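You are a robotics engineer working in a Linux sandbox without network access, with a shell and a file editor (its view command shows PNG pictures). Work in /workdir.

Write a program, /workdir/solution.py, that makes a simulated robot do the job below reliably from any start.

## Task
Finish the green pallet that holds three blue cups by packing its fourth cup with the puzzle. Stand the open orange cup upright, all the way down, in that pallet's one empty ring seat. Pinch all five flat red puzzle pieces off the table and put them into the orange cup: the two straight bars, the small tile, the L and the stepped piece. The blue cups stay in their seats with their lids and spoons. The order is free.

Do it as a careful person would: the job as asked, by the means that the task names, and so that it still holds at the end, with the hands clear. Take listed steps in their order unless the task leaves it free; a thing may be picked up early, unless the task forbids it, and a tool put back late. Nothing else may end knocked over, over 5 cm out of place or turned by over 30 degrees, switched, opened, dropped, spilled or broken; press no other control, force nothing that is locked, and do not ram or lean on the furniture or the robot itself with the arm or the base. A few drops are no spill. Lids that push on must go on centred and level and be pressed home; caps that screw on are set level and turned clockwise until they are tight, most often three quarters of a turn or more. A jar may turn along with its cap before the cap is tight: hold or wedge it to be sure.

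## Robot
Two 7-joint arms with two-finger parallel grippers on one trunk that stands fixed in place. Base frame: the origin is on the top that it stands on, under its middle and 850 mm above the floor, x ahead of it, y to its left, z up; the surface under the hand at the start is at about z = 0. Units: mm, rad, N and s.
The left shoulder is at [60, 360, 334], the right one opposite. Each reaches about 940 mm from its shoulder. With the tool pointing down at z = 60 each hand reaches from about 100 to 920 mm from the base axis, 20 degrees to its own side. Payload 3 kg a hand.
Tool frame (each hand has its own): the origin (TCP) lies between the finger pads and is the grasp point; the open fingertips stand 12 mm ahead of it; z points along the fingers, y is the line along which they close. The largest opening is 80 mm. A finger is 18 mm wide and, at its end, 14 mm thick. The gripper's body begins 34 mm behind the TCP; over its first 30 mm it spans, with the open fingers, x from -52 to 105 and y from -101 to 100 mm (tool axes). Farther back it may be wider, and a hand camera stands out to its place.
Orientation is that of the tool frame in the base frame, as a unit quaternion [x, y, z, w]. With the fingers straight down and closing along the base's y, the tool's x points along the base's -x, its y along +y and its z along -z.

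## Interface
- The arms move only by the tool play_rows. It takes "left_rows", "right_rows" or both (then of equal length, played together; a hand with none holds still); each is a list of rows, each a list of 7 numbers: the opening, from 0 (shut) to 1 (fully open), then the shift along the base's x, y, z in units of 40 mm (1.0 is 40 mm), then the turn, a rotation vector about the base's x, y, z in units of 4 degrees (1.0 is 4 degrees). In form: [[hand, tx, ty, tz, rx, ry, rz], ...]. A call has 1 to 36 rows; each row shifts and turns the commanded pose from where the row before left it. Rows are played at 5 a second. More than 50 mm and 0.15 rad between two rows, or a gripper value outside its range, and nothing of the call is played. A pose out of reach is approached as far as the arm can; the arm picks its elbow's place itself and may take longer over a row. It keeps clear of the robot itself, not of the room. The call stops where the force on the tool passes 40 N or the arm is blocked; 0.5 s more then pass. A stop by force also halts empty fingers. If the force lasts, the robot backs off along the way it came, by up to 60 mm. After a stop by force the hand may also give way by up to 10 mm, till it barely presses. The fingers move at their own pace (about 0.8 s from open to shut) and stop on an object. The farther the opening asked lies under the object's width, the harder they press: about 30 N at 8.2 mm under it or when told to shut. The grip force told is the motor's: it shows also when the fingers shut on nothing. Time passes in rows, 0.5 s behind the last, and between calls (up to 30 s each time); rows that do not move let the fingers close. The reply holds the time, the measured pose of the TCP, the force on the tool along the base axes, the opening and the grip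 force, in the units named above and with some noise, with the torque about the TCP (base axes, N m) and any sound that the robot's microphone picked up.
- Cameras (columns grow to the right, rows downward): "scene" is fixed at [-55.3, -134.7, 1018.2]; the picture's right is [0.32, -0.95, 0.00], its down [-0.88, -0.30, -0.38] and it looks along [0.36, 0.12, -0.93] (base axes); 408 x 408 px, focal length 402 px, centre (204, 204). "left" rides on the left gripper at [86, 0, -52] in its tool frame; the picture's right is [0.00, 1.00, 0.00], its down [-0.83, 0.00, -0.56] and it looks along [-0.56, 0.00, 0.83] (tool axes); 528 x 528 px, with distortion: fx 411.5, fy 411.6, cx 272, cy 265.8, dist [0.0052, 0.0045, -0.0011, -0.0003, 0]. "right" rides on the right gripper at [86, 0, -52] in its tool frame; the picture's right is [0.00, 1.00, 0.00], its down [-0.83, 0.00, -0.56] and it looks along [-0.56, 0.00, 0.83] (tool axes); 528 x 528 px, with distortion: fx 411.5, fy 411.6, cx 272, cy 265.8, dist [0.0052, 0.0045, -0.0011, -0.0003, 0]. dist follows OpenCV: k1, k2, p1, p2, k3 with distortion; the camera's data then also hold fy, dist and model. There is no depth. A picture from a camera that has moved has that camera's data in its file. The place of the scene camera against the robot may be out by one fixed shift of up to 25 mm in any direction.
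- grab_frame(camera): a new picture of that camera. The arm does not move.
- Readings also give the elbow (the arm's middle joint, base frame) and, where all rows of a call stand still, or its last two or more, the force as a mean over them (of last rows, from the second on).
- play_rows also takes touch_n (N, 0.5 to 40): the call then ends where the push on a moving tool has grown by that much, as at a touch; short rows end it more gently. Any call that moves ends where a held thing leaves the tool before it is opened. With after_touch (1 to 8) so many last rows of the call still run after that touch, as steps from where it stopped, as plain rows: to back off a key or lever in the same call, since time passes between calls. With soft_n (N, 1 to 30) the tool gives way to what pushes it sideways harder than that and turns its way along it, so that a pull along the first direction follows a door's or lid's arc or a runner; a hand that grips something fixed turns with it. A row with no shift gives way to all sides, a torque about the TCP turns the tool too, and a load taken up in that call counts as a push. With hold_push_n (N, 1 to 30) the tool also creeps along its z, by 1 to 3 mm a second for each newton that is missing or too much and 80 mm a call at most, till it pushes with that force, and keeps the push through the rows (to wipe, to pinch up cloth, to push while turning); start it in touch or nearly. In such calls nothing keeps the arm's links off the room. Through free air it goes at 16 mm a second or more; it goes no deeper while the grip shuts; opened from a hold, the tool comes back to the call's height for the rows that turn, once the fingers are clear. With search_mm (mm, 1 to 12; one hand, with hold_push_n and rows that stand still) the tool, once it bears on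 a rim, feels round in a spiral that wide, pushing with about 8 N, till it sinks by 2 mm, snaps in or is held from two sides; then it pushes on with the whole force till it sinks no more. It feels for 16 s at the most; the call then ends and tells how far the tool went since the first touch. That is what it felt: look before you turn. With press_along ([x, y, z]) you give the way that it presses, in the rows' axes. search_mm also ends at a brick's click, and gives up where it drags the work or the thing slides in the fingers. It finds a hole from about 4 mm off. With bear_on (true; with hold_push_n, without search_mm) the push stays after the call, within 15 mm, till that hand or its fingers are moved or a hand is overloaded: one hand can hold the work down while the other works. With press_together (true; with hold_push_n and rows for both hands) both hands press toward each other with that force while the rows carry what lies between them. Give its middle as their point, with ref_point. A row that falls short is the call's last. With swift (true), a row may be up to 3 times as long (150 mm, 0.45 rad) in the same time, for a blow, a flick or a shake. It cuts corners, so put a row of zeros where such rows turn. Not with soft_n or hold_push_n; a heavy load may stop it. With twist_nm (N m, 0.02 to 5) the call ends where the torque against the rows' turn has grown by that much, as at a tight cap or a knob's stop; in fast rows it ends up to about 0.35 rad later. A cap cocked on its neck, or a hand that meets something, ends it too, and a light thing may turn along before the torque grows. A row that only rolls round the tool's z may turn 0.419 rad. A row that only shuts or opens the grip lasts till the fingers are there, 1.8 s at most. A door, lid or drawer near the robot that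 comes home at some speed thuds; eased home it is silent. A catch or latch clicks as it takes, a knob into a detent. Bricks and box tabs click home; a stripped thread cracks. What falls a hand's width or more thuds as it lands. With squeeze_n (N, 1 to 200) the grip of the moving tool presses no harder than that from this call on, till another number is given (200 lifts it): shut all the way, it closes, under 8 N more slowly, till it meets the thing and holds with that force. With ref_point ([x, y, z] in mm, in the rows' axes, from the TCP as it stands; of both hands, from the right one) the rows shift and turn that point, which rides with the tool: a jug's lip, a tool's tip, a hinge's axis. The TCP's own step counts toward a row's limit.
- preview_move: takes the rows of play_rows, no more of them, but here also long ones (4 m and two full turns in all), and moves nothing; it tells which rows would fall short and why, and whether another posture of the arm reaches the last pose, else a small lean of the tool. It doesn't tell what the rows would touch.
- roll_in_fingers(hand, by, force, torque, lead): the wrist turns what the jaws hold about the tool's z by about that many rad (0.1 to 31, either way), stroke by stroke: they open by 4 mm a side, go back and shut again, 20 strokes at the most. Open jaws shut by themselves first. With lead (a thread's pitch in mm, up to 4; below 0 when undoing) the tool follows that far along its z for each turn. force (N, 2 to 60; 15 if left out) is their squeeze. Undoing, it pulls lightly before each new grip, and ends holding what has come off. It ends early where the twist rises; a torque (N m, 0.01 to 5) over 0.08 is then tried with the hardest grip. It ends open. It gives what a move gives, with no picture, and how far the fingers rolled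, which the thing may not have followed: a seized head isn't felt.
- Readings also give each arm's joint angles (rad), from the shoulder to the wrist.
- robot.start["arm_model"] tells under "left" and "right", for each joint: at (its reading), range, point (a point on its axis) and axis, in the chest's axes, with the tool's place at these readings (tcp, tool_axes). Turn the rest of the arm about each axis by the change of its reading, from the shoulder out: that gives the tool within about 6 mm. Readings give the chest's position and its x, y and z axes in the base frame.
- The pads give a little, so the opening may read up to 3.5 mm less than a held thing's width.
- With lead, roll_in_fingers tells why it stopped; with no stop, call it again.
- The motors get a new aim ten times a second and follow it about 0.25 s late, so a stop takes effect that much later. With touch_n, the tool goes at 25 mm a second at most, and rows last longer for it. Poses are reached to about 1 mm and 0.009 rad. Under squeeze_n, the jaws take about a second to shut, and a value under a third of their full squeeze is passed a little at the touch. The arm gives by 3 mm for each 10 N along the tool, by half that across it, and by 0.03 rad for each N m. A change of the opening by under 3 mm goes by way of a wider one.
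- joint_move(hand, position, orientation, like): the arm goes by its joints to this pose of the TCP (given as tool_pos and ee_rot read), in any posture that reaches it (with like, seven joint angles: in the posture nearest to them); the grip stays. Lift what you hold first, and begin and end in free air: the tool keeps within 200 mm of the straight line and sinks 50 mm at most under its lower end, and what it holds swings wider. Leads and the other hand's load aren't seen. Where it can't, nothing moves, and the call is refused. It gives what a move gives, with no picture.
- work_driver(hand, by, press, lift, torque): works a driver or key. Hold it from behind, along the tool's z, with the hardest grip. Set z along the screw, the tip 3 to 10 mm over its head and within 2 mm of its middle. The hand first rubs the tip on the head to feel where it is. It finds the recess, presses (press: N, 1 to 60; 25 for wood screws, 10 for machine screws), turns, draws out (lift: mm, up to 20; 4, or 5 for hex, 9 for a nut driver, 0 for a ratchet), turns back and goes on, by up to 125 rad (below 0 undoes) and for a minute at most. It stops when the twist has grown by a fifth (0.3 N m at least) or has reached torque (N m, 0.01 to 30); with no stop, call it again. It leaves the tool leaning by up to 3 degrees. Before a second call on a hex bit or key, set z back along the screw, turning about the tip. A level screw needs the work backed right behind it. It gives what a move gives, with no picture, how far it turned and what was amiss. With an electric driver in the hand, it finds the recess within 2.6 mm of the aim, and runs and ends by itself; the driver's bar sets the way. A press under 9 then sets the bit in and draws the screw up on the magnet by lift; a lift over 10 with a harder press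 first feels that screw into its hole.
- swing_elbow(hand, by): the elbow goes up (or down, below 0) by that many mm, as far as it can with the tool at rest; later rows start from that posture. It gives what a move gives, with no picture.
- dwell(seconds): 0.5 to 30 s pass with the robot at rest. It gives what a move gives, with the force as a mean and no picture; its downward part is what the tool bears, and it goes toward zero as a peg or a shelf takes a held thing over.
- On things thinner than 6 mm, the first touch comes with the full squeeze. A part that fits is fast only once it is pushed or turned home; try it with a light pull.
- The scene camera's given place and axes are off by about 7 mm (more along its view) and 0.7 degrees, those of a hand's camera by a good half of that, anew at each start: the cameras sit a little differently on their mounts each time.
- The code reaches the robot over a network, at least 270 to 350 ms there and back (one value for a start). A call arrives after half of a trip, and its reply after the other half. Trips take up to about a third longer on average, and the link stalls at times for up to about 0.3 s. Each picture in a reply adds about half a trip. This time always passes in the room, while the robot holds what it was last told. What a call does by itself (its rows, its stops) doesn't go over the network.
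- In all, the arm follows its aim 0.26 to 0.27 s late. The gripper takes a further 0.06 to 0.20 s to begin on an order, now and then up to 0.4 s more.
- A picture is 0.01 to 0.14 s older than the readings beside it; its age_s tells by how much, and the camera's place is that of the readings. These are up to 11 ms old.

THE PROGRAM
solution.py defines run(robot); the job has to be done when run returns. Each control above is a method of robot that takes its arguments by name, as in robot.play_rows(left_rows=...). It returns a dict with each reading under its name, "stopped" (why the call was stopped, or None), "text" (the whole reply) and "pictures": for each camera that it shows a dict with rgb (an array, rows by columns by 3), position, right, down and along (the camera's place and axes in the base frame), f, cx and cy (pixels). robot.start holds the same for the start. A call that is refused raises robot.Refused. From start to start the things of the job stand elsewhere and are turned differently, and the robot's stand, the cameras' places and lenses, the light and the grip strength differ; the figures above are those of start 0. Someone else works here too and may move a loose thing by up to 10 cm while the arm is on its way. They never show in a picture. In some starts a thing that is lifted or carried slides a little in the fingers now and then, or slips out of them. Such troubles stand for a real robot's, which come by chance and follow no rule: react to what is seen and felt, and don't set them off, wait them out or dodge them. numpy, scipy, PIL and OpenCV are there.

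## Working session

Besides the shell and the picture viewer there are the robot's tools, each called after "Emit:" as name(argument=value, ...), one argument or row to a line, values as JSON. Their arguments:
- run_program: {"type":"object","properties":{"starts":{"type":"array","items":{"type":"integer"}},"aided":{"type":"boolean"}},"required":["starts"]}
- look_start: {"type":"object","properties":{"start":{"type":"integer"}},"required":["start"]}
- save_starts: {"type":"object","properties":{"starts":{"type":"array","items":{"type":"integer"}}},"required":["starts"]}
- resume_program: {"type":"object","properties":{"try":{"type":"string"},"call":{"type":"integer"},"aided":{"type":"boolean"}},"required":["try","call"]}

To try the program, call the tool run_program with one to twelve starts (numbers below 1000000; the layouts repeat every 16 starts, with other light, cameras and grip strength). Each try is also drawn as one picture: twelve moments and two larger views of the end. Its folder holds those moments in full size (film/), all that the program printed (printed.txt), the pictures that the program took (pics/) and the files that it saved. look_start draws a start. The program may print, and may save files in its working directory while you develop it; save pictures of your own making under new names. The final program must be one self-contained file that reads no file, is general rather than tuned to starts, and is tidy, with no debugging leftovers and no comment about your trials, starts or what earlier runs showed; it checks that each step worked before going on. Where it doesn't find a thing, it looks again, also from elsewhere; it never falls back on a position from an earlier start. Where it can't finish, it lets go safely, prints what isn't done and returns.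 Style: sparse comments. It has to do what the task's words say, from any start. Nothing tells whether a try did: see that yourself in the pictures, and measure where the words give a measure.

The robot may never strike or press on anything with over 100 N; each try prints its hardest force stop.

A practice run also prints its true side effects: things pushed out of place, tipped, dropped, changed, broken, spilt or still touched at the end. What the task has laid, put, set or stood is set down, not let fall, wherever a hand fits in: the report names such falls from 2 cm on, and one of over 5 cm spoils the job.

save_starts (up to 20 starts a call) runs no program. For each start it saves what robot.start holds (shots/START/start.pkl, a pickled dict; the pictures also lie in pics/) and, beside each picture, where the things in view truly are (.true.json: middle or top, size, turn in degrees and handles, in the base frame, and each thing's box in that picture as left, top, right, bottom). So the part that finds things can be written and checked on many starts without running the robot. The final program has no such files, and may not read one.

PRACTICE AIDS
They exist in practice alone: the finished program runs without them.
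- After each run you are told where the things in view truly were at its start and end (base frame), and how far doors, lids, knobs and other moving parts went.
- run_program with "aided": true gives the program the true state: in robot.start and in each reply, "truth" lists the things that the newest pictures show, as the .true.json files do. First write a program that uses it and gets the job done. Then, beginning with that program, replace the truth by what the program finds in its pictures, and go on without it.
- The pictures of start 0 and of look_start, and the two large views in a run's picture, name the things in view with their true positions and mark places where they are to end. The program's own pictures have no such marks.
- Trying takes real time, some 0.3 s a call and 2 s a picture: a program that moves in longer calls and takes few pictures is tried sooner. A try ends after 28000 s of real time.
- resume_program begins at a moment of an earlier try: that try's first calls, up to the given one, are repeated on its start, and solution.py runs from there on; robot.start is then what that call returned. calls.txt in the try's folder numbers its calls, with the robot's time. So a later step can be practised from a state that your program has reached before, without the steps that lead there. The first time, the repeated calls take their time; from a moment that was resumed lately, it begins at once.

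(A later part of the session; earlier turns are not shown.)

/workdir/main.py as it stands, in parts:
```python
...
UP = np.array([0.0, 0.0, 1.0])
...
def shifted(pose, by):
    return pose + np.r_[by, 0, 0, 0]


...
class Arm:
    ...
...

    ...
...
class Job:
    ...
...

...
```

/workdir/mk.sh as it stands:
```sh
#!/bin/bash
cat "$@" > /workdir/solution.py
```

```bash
        self.axes = Rotation.from_rotvec(mount[3:], degrees=True).as_matrix().T @ self.given_axes

    def project(self, points):
        local = (points - self.place) @ self.axes.T
        return local[..., :2] / np.maximum(local[..., 2:], 1e-3) * self.focal + self.centre

    def ray(self, pixel):
        return np.r_[(pixel - self.centre) / self.focal, 1] @ self.axes

    def on_level(self, pixel, z):
        ray = self.ray(pixel)
        return self.place + np.multiply.outer((z - self.place[2]) / min(ray[2], -1e-3), ray)

    def sample(self, image, points):
        """The image's values at a 2D array of points, and whether each point is in sight."""
        pixels = np.clip(self.project(points), -9, 9999).astype(np.float32)
        return [cv2.remap(layer.astype(np.float32), pixels, None, cv2.INTER_LINEAR) for layer in (image, self.seen)]

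    def blobs(self, colour, thinnest=1):
        """(middle pixel, area at unit distance, whether wholly in sight) of each patch of a colour."""
        mask = (self.masks[colour] & self.seen).astype(np.uint8)
        mask = cv2.morphologyEx(mask, cv2.MORPH_OPEN, np.ones((thinnest, thinnest), np.uint8))
        count, labels, stats, middles = cv2.connectedComponentsWithStats(mask)
        cut = set(np.unique(labels[cv2.dilate((~self.seen).astype(np.uint8), np.ones((3, 3))) > 0]))
        return [(middles[i], stats[i, 4] / self.focal.prod(), i not in cut)
                for i in range(1, count) if stats[i, 4] > 50]


def climb(score, start, steps):
    simplex = np.vstack([start, start + np.diag(steps)])
    result = minimize(lambda x: -score(x), start, method="Nelder-Mead",
                      options={"initial_simplex": simplex, "xatol": 0.05, "fatol": 1e-4})
    return -result.fun, result.x


def locate(views, colour, patterns, around, reach, angles):
    """Best (score, pattern number, [x, y, yaw]) on the level of a point, within reach of it."""
    step = patterns[0].step
    rim = int(max(pattern.reach for pattern in patterns) / step) + 2
    half = int(reach / step) + rim
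    line = np.arange(-half, half + 1) * step
    grid = around + np.stack([*np.meshgrid(line, line), np.zeros((len(line),) * 2)], axis=-1)
    total, count = np.zeros((2, len(line), len(line)), np.float32)
    for view in views:
        value, seen = view.sample(view.masks[colour], grid)
        total += value * seen
        count += seen
    chart = total / np.maximum(count, 1)
    smooth = cv2.GaussianBlur(chart, (0, 0), 1.0)

    found = []
    for number, pattern in enumerate(patterns):
        starts = []
        for angle in angles:
            kernel = np.zeros((2 * rim + 1,) * 2, np.float32)
            columns, rows = np.rint(turned(pattern.points, angle) / step + rim).astype(int).T
            np.add.at(kernel, (rows, columns), pattern.weights)
            _, peak, _, corner = cv2.minMaxLoc(cv2.matchTemplate(chart, kernel, cv2.TM_CCORR))
            starts.append((peak, *((np.array(corner) + rim - half) * step), angle))

        def score(x):
            pixels = ((turned(pattern.points, x[2]) + x[:2]) / step + half).astype(np.float32)
            return float(cv2.remap(smooth, pixels[None], None, cv2.INTER_LINEAR)[0] @ pattern.weights)

        value, place = climb(score, np.array(max(starts)[1:]), [step, step, 2.0])
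        found.append((value, number, place + [around[0], around[1], 0]))
    return max(found, key=lambda entry: entry[0])


def fit_mount(views):
    """The camera's offset on its mount that makes all sightings of the red pieces agree."""
    groups = []
    for view in views:
        for pixel, _, whole in view.blobs("red"):
            if not whole:
                continue
            point = view.on_level(pixel, THICKNESS / 2)
            group = next((g for g in groups if apart(g[0], point) < 18), None)
            if group is None:
                groups.append((point, [(view, pixel)]))
            else:
                group[1].append((view, pixel))
    groups = [group for group in groups if len(group[1]) >= 3]
    if not groups:
        return None

    def misfit(x):
        for view in views:
            view.remount(x[:6])
        points = x[6:].reshape(-1, 3)
        errors = [(view.project(point) - pixel) / 0.4
                  for point, (_, sightings) in zip(points, groups) for view, pixel in sightings]
        return np.concatenate(errors + [(points[:, 2] - THICKNESS / 2) / 0.5, x[:6] / [4, 4, 7, 0.5, 0.5, 0.5]])

    x = np.concatenate([np.zeros(6)] + [point for point, _ in groups])
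    for loss in ("soft_l1", "cauchy"):
        x = least_squares(misfit, x, loss=loss, f_scale=1.5, max_nfev=60).x
    return x[:6]


def flat_things(views, colour):
    """Middles of the piece-sized patches of a colour, their heights found by crossing the views."""
    levels = np.arange(-12.0, 140.0)
    spots = [(view, *blob) for view in views for blob in view.blobs(colour)]
    spots.sort(key=lambda spot: (not spot[3], -spot[2]))
    middles = []
    while spots:
        view, pixel, area, whole = spots.pop(0)
        line = view.on_level(pixel, levels)
        depth = (line - view.place) @ view.axes[2]
        misses = np.array([np.linalg.norm(other.project(line) - at, axis=1) / other.focal[0]
                           * np.linalg.norm(line - other.place, axis=1)
                           if other is not view else np.full(len(levels), 99.0)
                           for other, at, _, _ in spots]).reshape(-1, len(levels))
        trust = np.array([1.0 if spot[3] and whole else 0.0 for spot in spots])
        support = trust @ np.exp(-(misses / 3) ** 2) + 0.4 * np.exp(-((levels - THICKNESS / 2) / 3) ** 2)
        best = int(np.argmax(support))
        if 150 < area * depth[best] ** 2 < 3000:
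            spots = [spot for spot, miss in zip(spots, misses[:, best]) if miss > 14]
            if all(np.linalg.norm(line[best] - middle) > 20 for middle in middles):
                middles.append(line[best])
    return middles


def fit_piece(views, middle, reach=14, kinds=SHAPES):
    z = middle[2] - THICKNESS / 2
    z = 0.0 if abs(z) < 3.5 else z
    score, number, (x, y, yaw) = locate(views, "red", [shape.pattern for shape in kinds],
                                        np.array([middle[0], middle[1], z + THICKNESS / 2]), reach, range(0, 360, 8))
    return score, Piece(kinds[number], x, y, z, yaw)


def rim_contrast(views, middles):
    """How well a pale lip round a darker inside shows about each of these points."""
    total, count = np.zeros((2, len(middles)))
    for view in views:
        lip, seen = view.sample(view.pale, middles[:, None] + circle(RIM_INNER + 1.0, 0, 60))
        wall, _ = view.sample(view.pale, middles[:, None] + circle(RIM_INNER - 1.2, 0, 60))
        total += (np.tanh(8 * (lip - wall) / (lip + wall + 0.2)) * seen).sum(axis=1)
        count += seen.sum(axis=1)
    return total / np.maximum(count, 36)


def fit_rim(views, around, reach, free_height=False):
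    line = np.arange(-reach, reach + 0.1, 1.25)
    heights = np.arange(-6, 30, 2.0) if free_height else [0.0]
    middles = around + np.array(list(itertools.product(line, line, heights)))
    best = middles[np.argmax(rim_contrast(views, middles))]
    free = 3 if free_height else 2
    score, x = climb(lambda x: rim_contrast(views, np.r_[x, best[free:]][None])[0], best[:free], np.full(free, 0.6))
    return score, np.r_[x, best[free:]]


def fit_loop(views, foot):
    """The direction in which the cup's loop stands out, by its edges."""
    edges = [(r, side * t, 0, 1) for r in (46, 49, 52, 54) for side in (-1, 1) for t in (6, 10.5)]
    edges += [(r, t, 1, 0) for r in (47, 54, 58) for t in (-5, -2, 2, 5)]
    edges = np.array(edges, float)
    angles = np.arange(0, 360, 3)
    strength = np.zeros(len(angles))
    for view in views:
        sides = []
        for side in (-1.2, 1.2):
            flat = np.array([turned(edges[:, :2] + side * edges[:, 2:], angle) for angle in angles])
            sides.append(view.sample(view.pale, foot + np.dstack([flat, np.full(flat.shape[:2], LOOP_TOP)])))
        (a, seen), (b, _) = sides
        step = np.minimum(np.abs(a - b) / (a + b + 0.2), 0.04).mean(axis=1)
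        seen = seen.min(axis=1)
        strength += seen * (step - np.median(step[seen > 0.5])) if seen.max() > 0.5 else 0
    return float(angles[np.argmax(strength)])


def find_cup(views, foot_z=0.0):
    guesses = []
    for view in views:
        for pixel, _, _ in view.blobs("orange", thinnest=9):
            point = view.on_level(pixel, foot_z + 35)
            if all(apart(point, guess) > 30 for guess in guesses):
                guesses.append(point)
    fits = [fit_rim(views, np.r_[guess[:2], foot_z + CUP_HEIGHT], 50) for guess in guesses]
    score, rim = max(fits, key=lambda fit: fit[0], default=(0, None))
    if score < 0.3:
        return None
    foot = rim - CUP_HEIGHT * UP
    return Cup(foot, fit_loop(views, foot))


def blot_out_cup(views, cup):
    for view in views:
        mouth = np.zeros(view.seen.shape, np.uint8)
        outline = np.clip(view.project(cup.foot + circle(RIM_OUTER, CUP_HEIGHT)), -5000, 5000)
        cv2.fillPoly(mouth, [np.rint(outline).astype(np.int32)], 1)
        view.masks["red"] = view.masks["red"] & (mouth == 0)


# ---------------------------------------------------------------- moving

class Arm:
    def __init__(self, robot, side):
        self.robot, self.side = robot, side
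        self.sign = 1 if side == "right" else -1
        self.shoulder = np.array([60.0, -360.0 * self.sign, 334.0])
        self.reply = robot.start
        self.mount = np.zeros(6)
        self.aim_gap = self.gap
        self.pose = np.zeros(6)
        self.pose = self.measured()

    @property
    def gap(self):
        return self.reply[self.side + "_finger_gap"]

    def measured(self):
        axes = Rotation.from_quat(self.reply[self.side + "_ee_rot"]).as_matrix()
        yaw, pitch, roll = Rotation.from_matrix(axes @ DOWN).as_euler("ZYX", degrees=True)
        return np.r_[self.reply[self.side + "_tool_pos"], wrap(yaw, self.pose[3]), pitch, roll]

    def azimuth(self, point):
        return bearing(point[:2] - self.shoulder[:2])

    def easy_yaw(self, point):
        """The yaw in the middle of the wrist's range."""
        return self.azimuth(point) + 35 * self.sign

    def stretch(self, pose):
        """Distance from the shoulder to the wrist."""
        axis = frame(pose)[:, 2]
        inward = -heading(self.azimuth(pose))
        inward -= axis * (inward @ axis)
        return np.linalg.norm(pose[:3] - 207 * axis + 88 * inward / np.linalg.norm(inward) - self.shoulder)

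    def strain(self, pose):
        """0 well inside the arm's reach, 1 about at its limit."""
        stretch = self.stretch(pose)
        twist = abs(pose[3] - self.easy_yaw(pose))
        return max(0, (225 - stretch) / 30, (stretch - 665) / 40, (twist - 110) / 35)

    def raised(self, pose, height):
        """The pose at a travelling height, and far enough out for the elbow."""
        pose = shifted(pose, max(0, height - pose[2]) * UP)
        while apart(pose, self.shoulder) < 250 or self.stretch(pose) < 235:
            pose = shifted(pose, 10 * heading(self.azimuth(pose)))
        return pose

    def rows(self, poses):
        rows = []
        for a, b in zip([self.pose, *poses], poses):
            turn = Rotation.from_matrix(frame(b) @ frame(a).T).as_rotvec(degrees=True)
            rows.append(np.r_[np.clip(self.aim_gap / FULL_GAP, 0, 1), (b[:3] - a[:3]) / 40, turn / 4].tolist())
        return rows

    def steps(self, waypoints, step, turn):
        return [pose for a, b in zip([self.pose, *waypoints], waypoints) for pose in between(a, b, step, turn)]

    def reaches(self, waypoints):
        poses = self.steps(waypoints, 1000, 60)
        poses = [poses[i] for i in np.unique(np.linspace(0, len(poses) - 1, 36).round().astype(int))]
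        text = self.robot.preview_move(**{self.side + "_rows": self.rows(poses)})["text"]
        return "fall short" not in text

    def play(self, poses, **options):
        """Run through these poses. True if the last one was reached."""
        for first in range(0, len(poses), 36):
            part = poses[first:first + 36]
            self.reply = self.robot.play_rows(**{self.side + "_rows": self.rows(part)}, **options)
            self.pose = part[-1]
            error = self.measured() - self.pose
            if self.reply["stopped"] or np.abs(error).max() > 5:
                self.pose = self.pose + error
                return False
            self.pose = self.pose + 0.4 * error
        return True

    def move(self, *waypoints, step=45.0):
        if not self.play(self.steps(waypoints, step, 8) + [waypoints[-1]]):
            raise Setback(f"a move ended early ({self.reply['stopped']})")

    def feel(self, *waypoints, force=3.0, slow=10.0):
        """Move until something is touched, slowly over the last stretch. True if it touched."""
        poses = self.steps(waypoints, 5.0, 2)
        fast = [pose for pose in poses if np.linalg.norm(pose[:3] - waypoints[-1][:3]) > slow]
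        return not self.play(fast + between(fast[-1] if fast else self.pose, waypoints[-1], 1.5, 2), touch_n=force)

    def set_gap(self, gap):
        self.aim_gap = gap
        self.play([self.pose] * 3, squeeze_n=SQUEEZE)

    def look(self):
        return View(self.robot.grab_frame(camera=self.side)["pictures"][self.side], self.gap, self.mount)


# ---------------------------------------------------------------- the job

Pinch = namedtuple("Pinch", "pose hover gap width piece")

# Views as (azimuth from the shoulder, distance of the target, elevation, yaw off the azimuth).
SWEEP = [(-30, 330, 90, 0), (-32, 620, 70, 0), (-5, 620, 68, 0), (10, 330, 90, 0),
         (22, 620, 68, 0), (50, 780, 56, 0), (50, 560, 72, 0), (55, 330, 90, 0)]
WIDE_SWEEP = [(70, 330, 85, 40), (62, 620, 65, 30), (35, 700, 62, -40), (30, 430, 80, 90), (8, 680, 62, 50),
              (-5, 400, 80, -70), (-20, 680, 62, -40), (-30, 480, 75, 90), (-50, 560, 70, 30), (-65, 330, 90, 0)]


class Job:
    def __init__(self, robot):
        self.robot = robot
        self.arm = Arm(robot, "right")
        self.calibrated = False
        self.station = self.spare_pallet = self.loaded_pallet = self.seat = self.cup = None
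        self.pieces, self.strays = [], []
        self.seated = False
        self.packed = 0
        self.failed_pinches = []

    # -- what is where

    def obstacles(self, cup=True, without=None):
        parts = [ROBOT_STAND, self.station, self.spare_pallet, self.loaded_pallet]
        parts += [piece_prisms(piece) for piece in self.pieces if piece is not without]
        parts += [[disc(x, y, 21, z + THICKNESS / 2)] for x, y, z in self.strays]
        if cup and self.cup:
            parts.append(cup_prisms(self.cup))
        return np.vstack([part for part in parts if part is not None])

    def route(self, goal, load=np.zeros((0, 3))):
        """Waypoints to a pose, at the lowest height that keeps the hand and its load well clear."""
        arm, prisms = self.arm, self.obstacles()
        points = np.vstack([hand_points(max(arm.gap, arm.aim_gap)), load])
        for height in (100, 160, 220, 290, 360):
            start, end = arm.raised(arm.pose, height), arm.raised(goal, height)
            path = [start] + [arm.raised(pose, height) for pose in between(start, end, 44, 24)]
            if all(clearance(to_base(pose, points), prisms) > 18 for pose in path):
                break
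        return path + [goal]

    def look_from(self, target, distance, yaw, elevation):
        pose = view_pose(target, distance, yaw, elevation)
        pose[3] = wrap(yaw, self.arm.easy_yaw(pose))
        self.arm.aim_gap = FULL_GAP
        self.arm.play(self.arm.steps(self.route(self.arm.raised(pose, 0)), 45, 8))
        return self.arm.look()

    def sweep(self, places):
        arm = self.arm
        if abs(places[0][0] - arm.azimuth(arm.pose)) > abs(places[-1][0] - arm.azimuth(arm.pose)):
            places = places[::-1]
        arm.play(arm.steps([arm.raised(arm.pose, 330)], 45, 8))
        return [self.look_from(arm.shoulder * [1, 1, 0] + distance * heading(azimuth), 540, azimuth + yaw, elevation)
                for azimuth, distance, elevation, yaw in places]

    def calibrate(self, views):
        arm = self.arm
        marks = flat_things(views, "red")
        if not marks:
            return
        middle = np.median(marks, axis=0)
        azimuth = arm.azimuth(middle)
        target = arm.shoulder * [1, 1, 0] + np.clip(apart(middle, arm.shoulder), 400, 500) * heading(azimuth)
        views += [self.look_from(target, 430, azimuth + yaw, elevation) for yaw, elevation in ((-70, 70), (60, 62), (140, 78))]
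        mount = fit_mount(views)
        if mount is not None:
            arm.mount, self.calibrated = mount, True
        for view in views:
            view.remount(arm.mount)

    def find_furniture(self, views):
        middle = np.array([400.0, -200.0, 0.0])
        if self.station is None:
            score, _, place = locate(views, "black", [HOLDER_PATTERN], middle + 48 * UP, 600, range(0, 360, 4))
            if score > 0.65:
                self.station = laid(STATION, *place)
        score, number, place = locate(views, "blue", LID_PATTERNS, middle + LID_LEVEL * UP, 600, range(0, 360, 4))
        if score > 0.5:
            self.set_loaded_pallet(place, number)
        for view in views if self.seat is not None else []:
            footprint = self.loaded_pallet[0, :2] + circle(150, 0)[:, :2]
            outline = np.clip(view.project(np.c_[footprint, np.full(36, 40.0)]), -5000, 5000)
            view.masks["green"] = cv2.fillPoly(view.masks["green"].astype(np.uint8), [outline.astype(np.int32)], 0) > 0
        score, _, place = locate(views, "green", [PALLET_RINGS], middle + RING_TOP * UP, 600, range(0, 180, 4))
        if score > 0.35:
            self.spare_pallet = laid(PALLET, *place)

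    def set_loaded_pallet(self, place, number):
        lids = LID_PLACES[number]
        middle = lids[1] / 2
        spoons = lids + 50 * (lids - middle) / np.linalg.norm(middle)
        prisms = [*laid(PALLET, *middle, 0), *(disc(*lid, 49, 132) for lid in lids),
                  *(disc(*spoon, 36, 151) for spoon in spoons)]
        self.loaded_pallet = laid(prisms, *place)
        self.seat = np.array([place[0], place[1], SEAT_FLOOR])

    def survey(self, wide):
        views = self.sweep(SWEEP)
        if wide:
            views += self.sweep(WIDE_SWEEP)
        if not self.calibrated:
            self.calibrate(views)
        self.find_furniture(views)
        self.pieces, self.strays = [], flat_things(views, "green")
        self.strays = [point for point in self.strays if point[2] < 8
                       and clearance(point[None], self.obstacles()[:-len(self.strays) - bool(self.cup) or None]) > 2]
        if not self.seated:
            self.cup = find_cup(views) or find_cup(views, SEAT_FLOOR)
        if self.cup:
            blot_out_cup(views, self.cup)
        fits = [fit_piece(views, middle) for middle in flat_things(views, "red")]
        self.pieces = [piece for score, piece in fits if score > 0.4]

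    # -- the cup

    def measure_seat(self):
        arm = self.arm
        target = self.seat + (RING_TOP - SEAT_FLOOR) * UP
        view = self.look_from(target, 300, arm.azimuth(target) + 180 * (apart(target, arm.shoulder) > 9999), 82)
        score, _, (x, y, _) = locate([view], "green", [SEAT_RING], target, 15, [0])
        if score < 0.6:
            raise Setback("the empty seat is not where it was")
        self.loaded_pallet[:, :2] += [x, y] - self.seat[:2]
        self.seat[:2] = x, y

    def rim_pinch(self, foot, direction, side):
        """The pose that pinches the cup's wall in this direction from its axis, leaning as the wall does."""
        radius = (RIM_INNER + RIM_OUTER) / 2 - 0.5 - CUP_TAPER * PINCH_DEPTH
        point = foot + radius * heading(direction) + (CUP_HEIGHT - PINCH_DEPTH) * UP
        lean = np.degrees(np.arctan(CUP_TAPER))
        return np.r_[point, wrap(direction + 90 * side, self.arm.easy_yaw(point)), 0, lean * side]

    def plan_cup(self):
        """Yield (pick pose, put pose), the roomiest and easiest first."""
        arm, cup, prisms = self.arm, self.cup, self.obstacles(cup=False)
        tall = prisms[prisms[:, 6] > POST_TOP + 1]
        directions = np.arange(0, 360, 15)
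        loop_room = [clearance(self.seat + cup_points(angle) + 25 * UP, tall) for angle in directions]
        plans = []
        for side in (1, -1):
            picks, puts = ([self.rim_pinch(foot, angle, side) for angle in directions] for foot in (cup.foot, self.seat))
            pick_costs, put_costs = ([
                max(0, 18 - clearance(to_base(pose, hand_points(gap)), prisms))
                + 10 * max(arm.strain(pose), arm.strain(shifted(pose, 70 * UP))) for pose in poses]
                for poses, gap in ((picks, 32), (puts, 18)))
            for i, j in itertools.product(range(len(directions)), repeat=2):
                loop = wrap(cup.loop - directions[i])
                room = np.interp(directions[j] + loop, directions, loop_room, period=360)
                if abs(loop) > 55:
                    cost = pick_costs[i] + put_costs[j] + max(0, 14 - room) + abs(picks[i][3] - puts[j][3]) / 60
                    plans.append((cost + self.bad_luck(picks[i]), picks[i], puts[j]))
        return [plan[1:] for plan in sorted(plans, key=lambda plan: plan[0])]

    def bad_luck(self, pose):
        return 6 * sum(apart(pose, old) < 12 and np.abs(pose[3:] - old[3:]).max() < 12 for old in self.failed_pinches)

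    def carry_path(self, pick, put, load):
        """A low way for the cup, in over the pallet's free corner."""
        arm, prisms = self.arm, self.obstacles(cup=False)
        outward = self.seat[:2] - self.loaded_pallet[0, :2]
        points = np.vstack([hand_points(5), load])
        for foot_z, out in ((POST_TOP + 13, 90), (POST_TOP + 13, 140), (170, 0)):
            above = shifted(put, (foot_z - SEAT_FLOOR) * UP)
            start = shifted(pick, (foot_z - self.cup.foot[2]) * UP)
            corner = shifted(above, out * heading(bearing(outward)))
            path = [start, *(arm.raised(pose, 0) for pose in between(start, corner, 25, 12)), *between(corner, above, 25, 12)]
            if all(clearance(to_base(pose, points), prisms) > 8 for pose in path):
                break
        return path

    def hover_over_cup(self):
        arm = self.arm
        for _ in range(3):
            arm.aim_gap = 32
            for pick, put in self.plan_cup()[:12]:
                load = to_tool(pick, self.cup.foot + cup_points(self.cup.loop))
                hover = shifted(pick, -75 * frame(pick)[:, 2])
                way = self.route(hover)
                if arm.reaches(way + [pick] + self.carry_path(pick, put, load) + [put]):
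                    break
            else:
                raise Setback("no way to carry the cup was found")
            arm.move(*way)
            score, rim = fit_rim([arm.look()], self.cup.foot + CUP_HEIGHT * UP, 12)
            if score > 0.3:
                offset = rim - CUP_HEIGHT * UP - self.cup.foot
                self.cup = self.cup._replace(foot=self.cup.foot + offset)
                return shifted(pick, offset), put, load
            self.look_for_cup()
        raise Setback("the cup does not stay in sight")

    def look_for_cup(self):
        target, z = self.cup.foot + 60 * UP, self.cup.foot[2]
        views = [self.look_from(target, 360, self.arm.azimuth(target) + yaw, 68) for yaw in (70, 0)]
        cup = find_cup(views, z)
        if cup is None:
            raise Setback("the cup is not where it was")
        self.cup = cup

    def seat_cup(self):
        arm = self.arm
        self.measure_seat()
        self.look_for_cup()
        pick, put, load = self.hover_over_cup()
        if arm.feel(shifted(pick, -35 * frame(pick)[:, 2]), pick, force=2.0, slow=0):
            self.failed_pinches.append(pick)
            raise Setback("the fingers touched on the way to the cup's rim")
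        arm.set_gap(0)
        if not 1.2 < arm.gap < 9:
            self.failed_pinches.append(pick)
            raise Setback("the cup's wall is not between the fingers")
        arm.look()
        path = self.carry_path(pick, put, load)
        arm.move(path[0], step=15)
        arm.look()
        arm.move(*path[1:], step=25)
        arm.look()
        touched = arm.feel(shifted(put, -4 * UP), force=2.5, slow=36)
        arm.look()
        if not touched or arm.pose[2] - put[2] > 3:
            raise Setback("the cup did not go down into its seat")
        arm.set_gap(18)
        arm.move(shifted(arm.pose, -70 * frame(arm.pose)[:, 2]), step=15)
        self.cup = Cup(self.seat.copy(), self.cup.loop + put[3] - pick[3])
        self.check_seated()

    def check_seated(self):
        target = self.seat + CUP_HEIGHT * UP
        views = [self.look_from(target, 230, self.arm.azimuth(target) + yaw, 62) for yaw in (-35, 55)]
        score, rim = fit_rim(views, target, 10, free_height=True)
        self.seated = score > 0.3 and apart(rim, target) < 5 and abs(rim[2] - target[2]) < 3
        if not self.seated:
            raise Setback("the cup does not stand right in its seat")
        self.cup = self.cup._replace(foot=np.r_[rim[:2], SEAT_FLOOR])

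    # -- the pieces

    def pinch_options(self, piece):
        """(cost, grip, yaw, pitch, roll, gap) of the ways to pinch a piece, whatever is round it."""
        for grip, flip, skew, pitch, roll, (room, room_cost) in itertools.product(
                piece.shape.grips, (90, -90), (0, 10, -10, 20, -20, 30, -30), (0, 9, -9, 18, -16, 27, 35, 42),
                (0, 4, -4), ((7, 0), (3.5, 3))):
            _, _, direction, width, cost = grip
            if abs(skew) > (30 if width < 20 else 20 if width < 40 else 10) or (roll and width > 35):
                continue
            yaw = wrap(piece.yaw + direction + flip + skew, self.arm.easy_yaw(np.array(piece[1:4])))
            gap = width / np.cos(np.radians(skew)) + 18 * np.tan(np.radians(abs(skew))) + 2 * room
            cost += room_cost + abs(skew) / 8 + (skew / 14) ** 2 + abs(pitch) / 14 + (pitch / 22) ** 2 + abs(roll) * 1.2
            yield cost + abs(yaw - self.arm.easy_yaw(np.array(piece[1:4]))) / 90, grip, yaw, pitch, roll, gap

    def plan_pinches(self, piece):
        """Yield the pinches that fit, the best first."""
        arm, own = self.arm, piece_prisms(piece)
        prisms = self.obstacles(without=piece)
        prisms = prisms[prisms[:, 6] > piece.z + 3.5]
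        ready = []
        for number, (cost, grip, yaw, pitch, roll, gap) in enumerate(sorted(self.pinch_options(piece))):
            while ready and ready[0][0] <= cost:
                yield heapq.heappop(ready)[2]
            spot = np.r_[turned(grip[:2], piece.yaw) + (piece.x, piece.y), piece.z]
            pose = pose_with([-9 * np.sin(np.radians(pitch)), 0, 9.5], spot, yaw, pitch, roll)
            fingers = finger_points(gap)
            pose[2] += piece.z - to_base(pose, fingers)[:, 2].min()
            hover = shifted(pose, -52 * frame(pose)[:, 2] + 12 * np.sin(np.radians(pitch)) * UP)
            strain = max(arm.strain(pose), arm.strain(hover))
            if strain > 1.4:
                continue
            fit = clearance(to_base(pose, fingers), own)
            points = hand_points(gap)
            room = min(clearance(to_base(pose, points), prisms), to_base(pose, HAND_BODY)[:, 2].min() - piece.z)
            if fit < 2 or room < 2:
                continue
            way_out = [(pose + hover) / 2, hover] + [arm.raised(hover, height) for height in (100, 160, 220)]
            room = min(room, *(clearance(to_base(stop, points), prisms) for stop in way_out))
            if room >= 2:
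                cost += max(0, 12 - room) ** 2 / 5 + max(0, 4 - fit) + 6 * strain + self.bad_luck(pose)
                heapq.heappush(ready, (cost, number, Pinch(pose, hover, gap, grip[3], piece)))
        yield from (entry[2] for entry in sorted(ready))

    def choose_pinch(self, piece, near):
        refused = []
        for pinch in self.plan_pinches(piece):
            if any(np.abs(pinch.pose[3:] - old[3:]).max() < 6 and apart(pinch.pose, old) < 6 for old in refused):
                continue
            self.arm.aim_gap = pinch.gap
            way = [pinch.hover] if near and np.abs(pinch.hover - self.arm.pose).max() < 12 else self.route(pinch.hover)
            if self.arm.reaches(way + [pinch.pose]):
                return pinch, way
            refused.append(pinch.pose)
            if len(refused) == 40:
                break
        raise Setback(f"the hand cannot get at the {piece.shape.name}")

    def hover_over_piece(self, index):
        for attempt in range(4):
            piece = self.pieces[index]
            pinch, way = self.choose_pinch(piece, attempt > 0)
            self.arm.move(*way)
            view = self.arm.look()
            blot_out_cup([view], self.cup)
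            score, seen = fit_piece([view], np.array([piece.x, piece.y, piece.z + THICKNESS / 2]), reach=25)
            if score < 0.6:
                raise Setback(f"the {piece.shape.name} is not where it was")
            self.pieces[index] = seen
            if np.linalg.norm(piece_corners(seen)[:, None] - piece_corners(piece), axis=2).min(axis=1).max() < 4:
                offset = np.array([seen.x - piece.x, seen.y - piece.y, 0])
                return pinch._replace(pose=shifted(pinch.pose, offset), hover=shifted(pinch.hover, offset),
                                      piece=piece._replace(x=seen.x, y=seen.y))
        raise Setback(f"the {piece.shape.name} does not stay in its place")

    def pick_piece(self, pinch):
        arm = self.arm
        touched = arm.feel(shifted(pinch.pose, 8 * UP), shifted(pinch.pose, -4 * UP), slow=12)
        if arm.pose[2] > pinch.pose[2] + 3.5:
            raise Setback("the fingers touched above the piece's foot")
        if touched:
            arm.move(shifted(arm.pose, 0.8 * UP))
        arm.set_gap(0)
        if abs(arm.gap + 1 - pinch.width) > 4:
            arm.set_gap(pinch.gap)
            raise Setback("the piece is not squarely between the fingers")
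        held = arm.pose
        arm.move(shifted(held, 8 * UP), pinch.hover, step=15)
        return held

    def plan_release(self, load, gap):
        """The lowest pose over the cup at which the fingers can open without touching it."""
        arm, rim = self.arm, self.cup.foot + CUP_HEIGHT * UP
        points = np.vstack([load, finger_points(gap)])
        line = np.arange(-24, 24.1, 0.75)
        middles = np.array(list(itertools.product(line, line)))
        radii = np.linalg.norm(points[:, None, :2] - middles, axis=2)
        for depth in range(20, -18, -1):
            below = points[:, 2] + depth
            counts = (below > -4) | (np.arange(len(points)) < len(load))
            room = (RIM_INNER - CUP_TAPER * np.maximum(below, 0)[:, None] - radii)[counts].min(axis=0)
            if room.max() > 3.5:
                break
        middle = np.r_[middles[np.argmax(room)], -depth]
        prisms, easy = self.obstacles(cup=False), arm.easy_yaw(rim)
        now = arm.pose[3] - arm.easy_yaw(arm.pose) + easy
        poses = [pose_with(middle, rim, yaw) for yaw in easy + np.arange(-110, 111, 10)]
        pose = min(poses, key=lambda pose: abs(pose[3] - now) / 40
                   + max(0, 14 - clearance(to_base(pose, hand_points(gap)), prisms)))
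        return pose, middle

    def put_in_cup(self, pinch, held):
        arm = self.arm
        load = to_tool(held, piece_corners(pinch.piece))
        gap = max(arm.gap, pinch.width) + 4
        pose, middle = self.plan_release(load, gap)
        above = np.r_[pose[:2], self.cup.foot[2] + CUP_HEIGHT + 60, pose[3:]]
        arm.move(*self.route(above, load), step=35)
        view = arm.look()
        score, rim = fit_rim([view], self.cup.foot + CUP_HEIGHT * UP, 6)
        if score < 0.25:
            self.seated = False
            raise Setback("the cup is not where it was")
        pose = pose_with(middle, rim, pose[3])
        if arm.feel(np.r_[pose[:2], rim[2] + 35, pose[3:]], pose, force=2.5, slow=0):
            raise Setback("the hand touched the cup")
        arm.set_gap(gap)
        arm.move(np.r_[arm.pose[:2], above[2], arm.pose[3:]], step=15)
        arm.look()
        self.packed += 1

    def pack_pieces(self):
        self.pieces.sort(key=lambda piece: clearance(piece_corners(piece) + 10 * UP, self.obstacles(without=piece), 150))
        while self.pieces:
            pinch = None
            try:
                pinch = self.hover_over_piece(-1)
                held = self.pick_piece(pinch)
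                self.put_in_cup(pinch, held)
            except Setback as setback:
                print("Setback:", setback)
                if pinch:
                    self.failed_pinches.append(pinch.pose)
                self.back_off()
            self.pieces.pop()

    # -- the whole

    def back_off(self):
        arm = self.arm
        arm.play(arm.steps([shifted(arm.pose, -50 * frame(arm.pose)[:, 2])], 15, 8))

    def work(self):
        left = Arm(self.robot, "left")
        left.play(left.steps([shifted(left.pose, 60 * UP), np.array([260.0, 380, 560, 0, 0, 0])], 45, 8))
        wide = False
        for _ in range(3):
            self.survey(wide)
            if self.seated and not self.pieces and (self.packed >= PIECE_COUNT or wide):
                break
            wide = self.cup is None or self.seat is None or self.packed + len(self.pieces) < PIECE_COUNT
            try:
                if not self.seated and self.cup and self.seat is not None:
                    self.seat_cup()
                if self.seated:
                    self.pack_pieces()
            except Setback as setback:
                print("Setback:", setback)
                return


def run(robot):
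    job = Job(robot)
    job.work()
    print("seated", job.seated, "packed", job.packed, "left", len(job.pieces))
EOF
cat > dev.py <<'EOF'


# ======================= development wrapper (never in the final file)
import time as _time, traceback as _tb
np.set_printoptions(precision=2, suppress=True, linewidth=200)
_T0 = _time.time()
_N = [0, 0.0]
def LOG(*a):
    with open('log.txt', 'a') as f:
        print('[%3d %5.0fs %4.0fr]' % (_N[0], _N[1], _time.time() - _T0), *a, file=f)
def _short(v):
    if isinstance(v, Piece): return 'Piece(%s %.1f %.1f %.1f yaw %.1f)' % (v.shape.name, v.x, v.y, v.z, v.yaw)
    if isinstance(v, Pinch): return 'Pinch(%s gap %.1f w %.1f)' % (v.pose, v.gap, v.width)
    if isinstance(v, (View, Job, Arm)): return ''
    if isinstance(v, (float, np.floating)): return '%.2f' % v
    if isinstance(v, np.ndarray): return str(v) if v.size < 13 else 'arr%s' % (v.shape,)
    if isinstance(v, (list, tuple)): return '(' + ', '.join(_short(x) for x in list(v)[:8]) + ')'
    return str(v)[:80]
def _trace(owner, name, args=False):
    f = owner[name] if isinstance(owner, dict) else getattr(owner, name)
    def g(*a, **k):
        t = _time.process_time()
        if not isinstance(owner, dict): LOG('>>', name)
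        try:
            r = f(*a, **k)
        except Setback as e:
            LOG('!!', name, e); raise
        LOG('  ', name, _short([x for x in a if isinstance(x, str)]), '->', _short(r), 'cpu %.1f' % (_time.process_time() - t))
        return r
    if isinstance(owner, dict): owner[name] = g
    else: setattr(owner, name, g)
for _n in 'locate fit_mount flat_things fit_piece fit_rim fit_loop find_cup fit_held_cup fit_lying_cup'.split():
    if _n in globals(): _trace(globals(), _n)
for _n in 'survey measure_seat hover_over_cup seat_cup check_seated choose_pinch pick_piece plan_release put_in_cup let_go lower_cup stand_cup_up held_load'.split():
    if hasattr(Job, _n): _trace(Job, _n)
class _Robot:
    def __init__(s, r):
        s._r = r; s.start = r.start; s.Refused = r.Refused
    def __getattr__(s, name):
        f = getattr(s._r, name)
        def g(**k):
            r = f(**k); _N[0] += 1; _N[1] = r.get('time_s', _N[1])
            if name == 'play_rows':
                h = 'right' if 'right_rows' in k else 'left'
                a = Rotation.from_matrix(Rotation.from_quat(r[h + '_ee_rot']).as_matrix() @ DOWN).as_euler('ZYX', degrees=True)
                heard = [l for l in r['text'].split('\n') if 'heard' in l]
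                LOG('play', h[0], len(k[h + '_rows']), {x: y for x, y in k.items() if 'rows' not in x} or '', np.array(r[h + '_tool_pos']), a.round(1), 'F', r[h + '_contact_force'], 'gap', r[h + '_finger_gap'], 'q', np.array(r[h + '_joint angles']), ('STOP ' + str(r['stopped'])[:150]) if r['stopped'] else '', *heard)
            elif name == 'preview_move':
                LOG('preview', r['text'][:200])
            elif name == 'grab_frame':
                LOG('grab', k['camera'])
            else:
                LOG(name, r['text'][:300])
            return r
        return g
_run = run
def run(robot):
    try:
        _run(_Robot(robot))
    except Exception:
        LOG(_tb.format_exc()); print(_tb.format_exc()[-600:])
    LOG('END cpu', _time.process_time())
EOF
cat > t_off.py <<'EOF'
import sys, glob, json, cv2, numpy as np, time
exec(open('main.py').read())
from geo import load
np.set_printoptions(precision=2, suppress=True, linewidth=200)
views=[View(load(f),80,np.zeros(6)) for f in sorted(glob.glob(sys.argv[1]+'/pics/*right.png'))]
t=time.time()
m=fit_mount(views); print(m, time.time()-t)
for v in views: v.remount(m)
class R: start={'right_finger_gap':80,'right_ee_rot':[0,1,0,0],'right_tool_pos':[400,-400,300]}
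for col,pats,z,ang in (('black',[HOLDER_PATTERN],48,range(0,360,4)),('blue',LID_PATTERNS,LID_LEVEL,range(0,360,4)),('green',[PALLET_RINGS],RING_TOP,range(0,180,4))):
    t=time.time(); print(col,locate(views,col,pats,np.array([400.,-200,z]),600,ang),time.time()-t)
t=time.time(); print(find_cup(views),time.time()-t)
print(flat_things(views,'green'))
for p in flat_things(views,'red'):
    t=time.time(); s,q=fit_piece(views,p); print(p,round(s,2),q.shape.name,np.array(q[1:]),time.time()-t)
EOF
python3 t_off.py runs/008_start15; python3 t_off.py runs/008_start11
```

```text
[-0.24  3.59  8.93  0.29 -0.37  0.14] 0.603018045425415
black (np.float64(0.6230463061946523), 0, array([ 961.4 , -450.03,   60.57])) 2.2984354496002197
blue (np.float64(0.013320663809243419), 1, array([ 353.42, -516.4 ,   18.61])) 3.9363503456115723
green (np.float64(0.5138864740031979), 0, array([ 251.25, -605.6 ,    0.02])) 1.1454589366912842
Cup(foot=array([288.43, -92.49,   0.  ]), loop=201.0) 13.190750122070312
[array([ 270.37, -247.99,    3.  ]), array([ 345.48, -533.82,    3.  ]), array([445.25,  77.11,   3.  ])]
[ 594.66 -555.9     3.  ] 0.81 tile [ 594.77 -556.09    0.     57.07] 2.068018913269043
[ 414.62 -344.01    3.  ] 0.9 L [ 409.83 -346.05    0.     63.06] 1.6724765300750732
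[ 427.34 -720.56   40.  ] 0.78 stepped piece [ 431.02 -719.44   37.    167.33] 1.6238138675689697
[ 470.39 -306.92    3.  ] 0.89 bar [ 470.73 -306.7     0.     24.5 ] 1.4969913959503174
[ 576.42 -264.45    3.  ] 0.83 bar [ 576.7  -264.46    0.     87.31] 1.7752964496612549
[1252.49 -663.56    3.  ] 0.42 stepped piece [1239.45 -662.03    0.    354.02] 1.6505100727081299
[ 408.56 -363.78    3.  ] 0.9 L [ 409.81 -346.03    0.     63.14] 1.6326169967651367
[ 3.95  0.2   1.62  0.23  0.12 -0.16] 0.33751702308654785
black (np.float64(0.6234912615910251), 0, array([ 952.96, -394.16,   58.61])) 1.9670655727386475
blue (np.float64(0.01290037181563648), 1, array([ 397.71, -416.69,  352.81])) 3.2465035915374756
green (np.float64(0.531303741926471), 0, array([ 251.27, -553.75,   -0.  ])) 1.0458672046661377
Cup(foot=array([ 342.61, -176.91,    0.  ]), loop=270.0) 26.864343404769897
[array([ 270.44, -197.59,    3.  ]), array([ 338.24, -546.57,    3.  ]), array([ 201.78, -468.35,    3.  ]), array([425.63, 113.36,   3.  ]), array([ 327.76, -589.51,    3.  ])]
[ 255.07 -284.58    3.  ] 0.86 tile [ 255.19 -284.43    0.     79.32] 1.7978386878967285
[ 665.73 -662.18   -4.  ] 0.57 tile [ 664.23 -670.67   -7.     -0.06] 1.744966745376587
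[ 419.87 -248.48    3.  ] 0.88 bar [ 420.26 -248.7     0.    310.68] 1.7202277183532715
[ 555.95 -373.88    3.  ] 0.85 bar [ 556.17 -373.81    0.    304.22] 1.9740417003631592
[ 512.89 -161.18    3.  ] 0.85 L [ 508.86 -157.71    0.      5.33] 2.0501532554626465
[1228.05 -615.      3.  ] 0.73 tile [1229.44 -614.9     0.    173.72] 1.6545517444610596
```

```bash
cd /workdir
cat > s_only.py <<'EOF'

def _work(self):
    left = Arm(self.robot, "left")
    left.play(left.steps([shifted(left.pose, 60 * UP), np.array([260.0, 380, 560, 0, 0, 0])], 45, 8))
    views = self.sweep(SWEEP)
    self.calibrate(views)
    self.robot.grab_frame(camera='scene')
Job.work = _work
EOF
./mk.sh main.py s_only.py dev.py
```

```text
(no output)
```

Emit:
run_program(
  starts=[0,4,9,15],
  aided=true,
)

```text
start 0: the program ran to its end; ended at 46 s after 25 calls; force stops 0; side effects: none; picture: runs/010_start0/film.png
truly, at the start (base frame, mm): cup middle [215.0, -57.0, 48.0], turned -48.0 degrees; loaded pallet front right seat top [239.0, 119.0, 27.0], turned -45.0 degrees; L-shaped puzzle piece middle [339.0, -80.0, 3.0], turned 62.0 degrees; stepped puzzle piece middle [397.0, -428.0, 3.0], turned -162.0 degrees; puzzle tile middle [378.0, -284.0, 3.0], turned -159.0 degrees; puzzle bar middle [497.0, -67.0, 3.0], turned -164.0 degrees; puzzle bar middle [562.0, -218.0, 3.0], turned -25.0 degrees; coffee spoon middle [367.0, 193.0, 92.0], turned -21.0 degrees; lid stopper middle [318.0, 183.0, 131.0], turned to 0.0 degrees (shut 0.0, open 80.0); cup lid middle [320.0, 204.0, 119.0], turned -9.0 degrees; cup middle [327.0, 199.0, 75.0], turned -9.0 degrees; cup pallet middle [569.0, -498.0, 25.0], turned -45.0 degrees; puzzle tile middle [336.0, -237.0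, 3.0], turned -45.0 degrees; lid stopper middle [260.0, 275.0, 131.0], turned to 0.0 degrees (shut 0.0, open 80.0); cup lid middle [242.0, 275.0, 119.0], turned 119.0 degrees; cup lid middle [163.0, 191.0, 119.0], turned -174.0 degrees
truly, at the end (base frame, mm): cup middle [215.0, -57.0, 48.0], turned -48.0 degrees; loaded pallet front right seat top [239.0, 119.0, 27.0], turned -45.0 degrees; L-shaped puzzle piece middle [339.0, -80.0, 3.0], turned 62.0 degrees; stepped puzzle piece middle [397.0, -428.0, 3.0], turned -162.0 degrees; puzzle tile middle [378.0, -284.0, 3.0], turned -159.0 degrees; puzzle bar middle [497.0, -67.0, 3.0], turned -164.0 degrees; puzzle bar middle [562.0, -218.0, 3.0], turned -25.0 degrees; puzzle tile middle [336.0, -237.0, 3.0], turned -45.0 degrees; suction tool middle [766.0, -306.0, 60.0], turned -107.0 degrees; cup pallet middle [569.0, -498.0, 25.0], turned -45.0 degrees; lid stopper middle [260.0, 275.0, 131.0], turned to 0.0 degrees (shut 0.0, open 80.0); coffee spoon middle [220.0, 317.0, 92.0], turned 107.0 degrees; cup lid middle [242.0, 275.0, 119.0], turned 119.0 degrees
truly, parts that move: lid stopper turns from 0 (shut) to 80 (open) degrees: 0 at the start, 0 to 0 on the way, 0 at the end; lid stopper turns from 0 (shut) to 80 (open) degrees: 0 at the start, 0 to 0 on the way, 0 at the end; lid stopper turns from 0 (shut) to 80 (open) degrees: 0 at the start, 0 to 0 on the way, 0 at the end; lid stopper turns from 0 (shut) to 80 (open) degrees: 0 at the start, 0 to 0 on the way, 0 at the end
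seated False packed 0 left 0

start 4: the program ran to its end; ended at 46 s after 25 calls; force stops 0; side effects: none; picture: runs/010_start4/film.png
truly, at the start (base frame, mm): cup middle [440.0, -63.0, 48.0], turned -7.0 degrees; loaded pallet front right seat top [453.0, 86.0, 27.0], turned -90.0 degrees; L-shaped puzzle piece middle [261.0, -169.0, 3.0], turned -32.0 degrees; stepped puzzle piece middle [626.0, -584.0, 3.0], turned -177.0 degrees; puzzle tile middle [244.0, -458.0, 3.0], turned 41.0 degrees; puzzle bar middle [465.0, -547.0, 3.0], turned -165.0 degrees; puzzle bar middle [535.0, -541.0, 3.0], turned 70.0 degrees; lid stopper middle [555.0, 76.0, 131.0], turned to 0.0 degrees (shut 0.0, open 80.0); cup lid middle [570.0, 89.0, 119.0], turned -54.0 degrees; coffee spoon middle [596.0, 48.0, 92.0], turned -66.0 degrees; cup middle [572.0, 80.0, 75.0], turned -54.0 degrees; lid stopper middle [578.0, 181.0, 131.0], turned to 0.0 degrees (shut 0.0, open 80.0); cup lid middle [565.0, 194.0, 119.0], turned 74.0 degrees; cup middle [446.0, 198.0, 75.0], turned 141.0 degrees; cup pallet middle [510.0, 140.0, 25.0], turned -90.0 degrees; cup middle [569.0, 202.0, 75.0], turned 74.0 degrees
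truly, at the end (base frame, mm): cup middle [440.0, -63.0, 48.0], turned -7.0 degrees; loaded pallet front right seat top [453.0, 86.0, 27.0], turned -90.0 degrees; L-shaped puzzle piece middle [261.0, -169.0, 3.0], turned -32.0 degrees; stepped puzzle piece middle [626.0, -584.0, 3.0], turned -177.0 degrees; puzzle tile middle [244.0, -458.0, 3.0], turned 41.0 degrees; puzzle bar middle [465.0, -547.0, 3.0], turned -165.0 degrees; puzzle bar middle [535.0, -541.0, 3.0], turned 70.0 degrees; suction tool middle [525.0, -608.0, 60.0], turned -152.0 degrees; cup pallet middle [250.0, -605.0, 25.0], turned -90.0 degrees
truly, parts that move: lid stopper turns from 0 (shut) to 80 (open) degrees: 0 at the start, 0 to 0 on the way, 0 at the end; lid stopper turns from 0 (shut) to 80 (open) degrees: 0 at the start, 0 to 0 on the way, 0 at the end; lid stopper turns from 0 (shut) to 80 (open) degrees: 0 at the start, 0 to 0 on the way, 0 at the end; lid stopper turns from 0 (shut) to 80 (open) degrees: 0 at the start, 0 to 0 on the way, 0 at the end
seated False packed 0 left 0

start 9: the program ran to its end; ended at 46 s after 25 calls; force stops 0; side effects: none; picture: runs/010_start9/film.png
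truly, at the start (base frame, mm): cup middle [229.0, -54.0, 48.0], turned 108.0 degrees; loaded pallet front right seat top [366.0, 140.0, 27.0], turned -90.0 degrees; L-shaped puzzle piece middle [373.0, -283.0, 3.0], turned 161.0 degrees; stepped puzzle piece middle [542.0, -425.0, 3.0], turned -176.0 degrees; puzzle tile middle [346.0, -601.0, 3.0], turned -127.0 degrees; puzzle bar middle [446.0, -88.0, 3.0], turned 119.0 degrees; puzzle bar middle [384.0, -208.0, 3.0], turned -29.0 degrees; coffee spoon middle [509.0, 102.0, 92.0], turned -66.0 degrees; lid stopper middle [468.0, 129.0, 131.0], turned to 0.0 degrees (shut 0.0, open 80.0); cup lid middle [483.0, 143.0, 119.0], turned -54.0 degrees; cup middle [485.0, 134.0, 75.0], turned -54.0 degrees; cup lid middle [364.0, 244.0, 119.0], turned 141.0 degrees; suction tool middle [474.0, -608.0, 60.0], turned -152.0 degrees; cup pallet middle [423.0, 194.0, 25.0], turned -90.0 degrees; cup middle [359.0, 252.0, 75.0], turned 141.0 degrees
truly, at the end (base frame, mm): cup middle [229.0, -54.0, 48.0], turned 108.0 degrees; loaded pallet front right seat top [366.0, 140.0, 27.0], turned -90.0 degrees; L-shaped puzzle piece middle [373.0, -283.0, 3.0], turned 161.0 degrees; stepped puzzle piece middle [542.0, -425.0, 3.0], turned -176.0 degrees; puzzle tile middle [346.0, -601.0, 3.0], turned -127.0 degrees; puzzle bar middle [446.0, -88.0, 3.0], turned 119.0 degrees; puzzle bar middle [384.0, -208.0, 3.0], turned -29.0 degrees; suction tool middle [474.0, -608.0, 60.0], turned -152.0 degrees; coffee spoon middle [509.0, 102.0, 92.0], turned -66.0 degrees
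truly, parts that move: lid stopper turns from 0 (shut) to 80 (open) degrees: 0 at the start, 0 to 0 on the way, 0 at the end; lid stopper turns from 0 (shut) to 80 (open) degrees: 0 at the start, 0 to 0 on the way, 0 at the end; lid stopper turns from 0 (shut) to 80 (open) degrees: 0 at the start, 0 to 0 on the way, 0 at the end; lid stopper turns from 0 (shut) to 80 (open) degrees: 0 at the start, 0 to 0 on the way, 0 at the end
seated False packed 0 left 0

start 15: the program ran to its end; ended at 48 s after 25 calls; force stops 0; side effects: none; picture: runs/010_start15/film.png
truly, at the start (base frame, mm): cup middle [280.0, -95.0, 48.0], turned -159.0 degrees; loaded pallet front right seat top [453.0, 71.0, 27.0], turned -90.0 degrees; L-shaped puzzle piece middle [409.0, -346.0, 3.0], turned 63.0 degrees; stepped puzzle piece middle [430.0, -719.0, 41.0], turned 166.0 degrees; puzzle tile middle [594.0, -556.0, 3.0], turned 57.0 degrees; puzzle bar middle [576.0, -265.0, 3.0], turned -92.0 degrees; puzzle bar middle [470.0, -307.0, 3.0], turned 24.0 degrees; lid stopper middle [555.0, 60.0, 131.0], turned to 0.0 degrees (shut 0.0, open 80.0); coffee spoon middle [596.0, 33.0, 92.0], turned -66.0 degrees; cup lid middle [570.0, 74.0, 119.0], turned -54.0 degrees; cup middle [572.0, 65.0, 75.0], turned -54.0 degrees; cup lid middle [565.0, 179.0, 119.0], turned 74.0 degrees; cup lid middle [451.0, 175.0, 119.0], turned 141.0 degrees; lid stopper middle [459.0, 194.0, 131.0], turned to 0.0 degrees (shut 0.0, open 80.0); cup middle [569.0, 186.0, 75.0], turned 74.0 degrees; suction tool middle [524.0, -608.0, 60.0], turned -152.0 degrees
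truly, at the end (base frame, mm): cup middle [280.0, -95.0, 48.0], turned -159.0 degrees; loaded pallet front right seat top [453.0, 71.0, 27.0], turned -90.0 degrees; L-shaped puzzle piece middle [409.0, -346.0, 3.0], turned 63.0 degrees; stepped puzzle piece middle [430.0, -719.0, 41.0], turned 166.0 degrees; puzzle tile middle [594.0, -556.0, 3.0], turned 57.0 degrees; puzzle bar middle [576.0, -265.0, 3.0], turned -92.0 degrees; puzzle bar middle [470.0, -307.0, 3.0], turned 24.0 degrees; suction tool middle [524.0, -608.0, 60.0], turned -152.0 degrees; puzzle tile middle [270.0, -248.0, 3.0], turned -90.0 degrees
truly, parts that move: lid stopper turns from 0 (shut) to 80 (open) degrees: 0 at the start, 0 to 0 on the way, 0 at the end; lid stopper turns from 0 (shut) to 80 (open) degrees: 0 at the start, 0 to 0 on the way, 0 at the end; lid stopper turns from 0 (shut) to 80 (open) degrees: 0 at the start, 0 to 0 on the way, 0 at the end; lid stopper turns from 0 (shut) to 80 (open) degrees: 0 at the start, 0 to 0 on the way, 0 at the end
seated False packed 0 left 0
```

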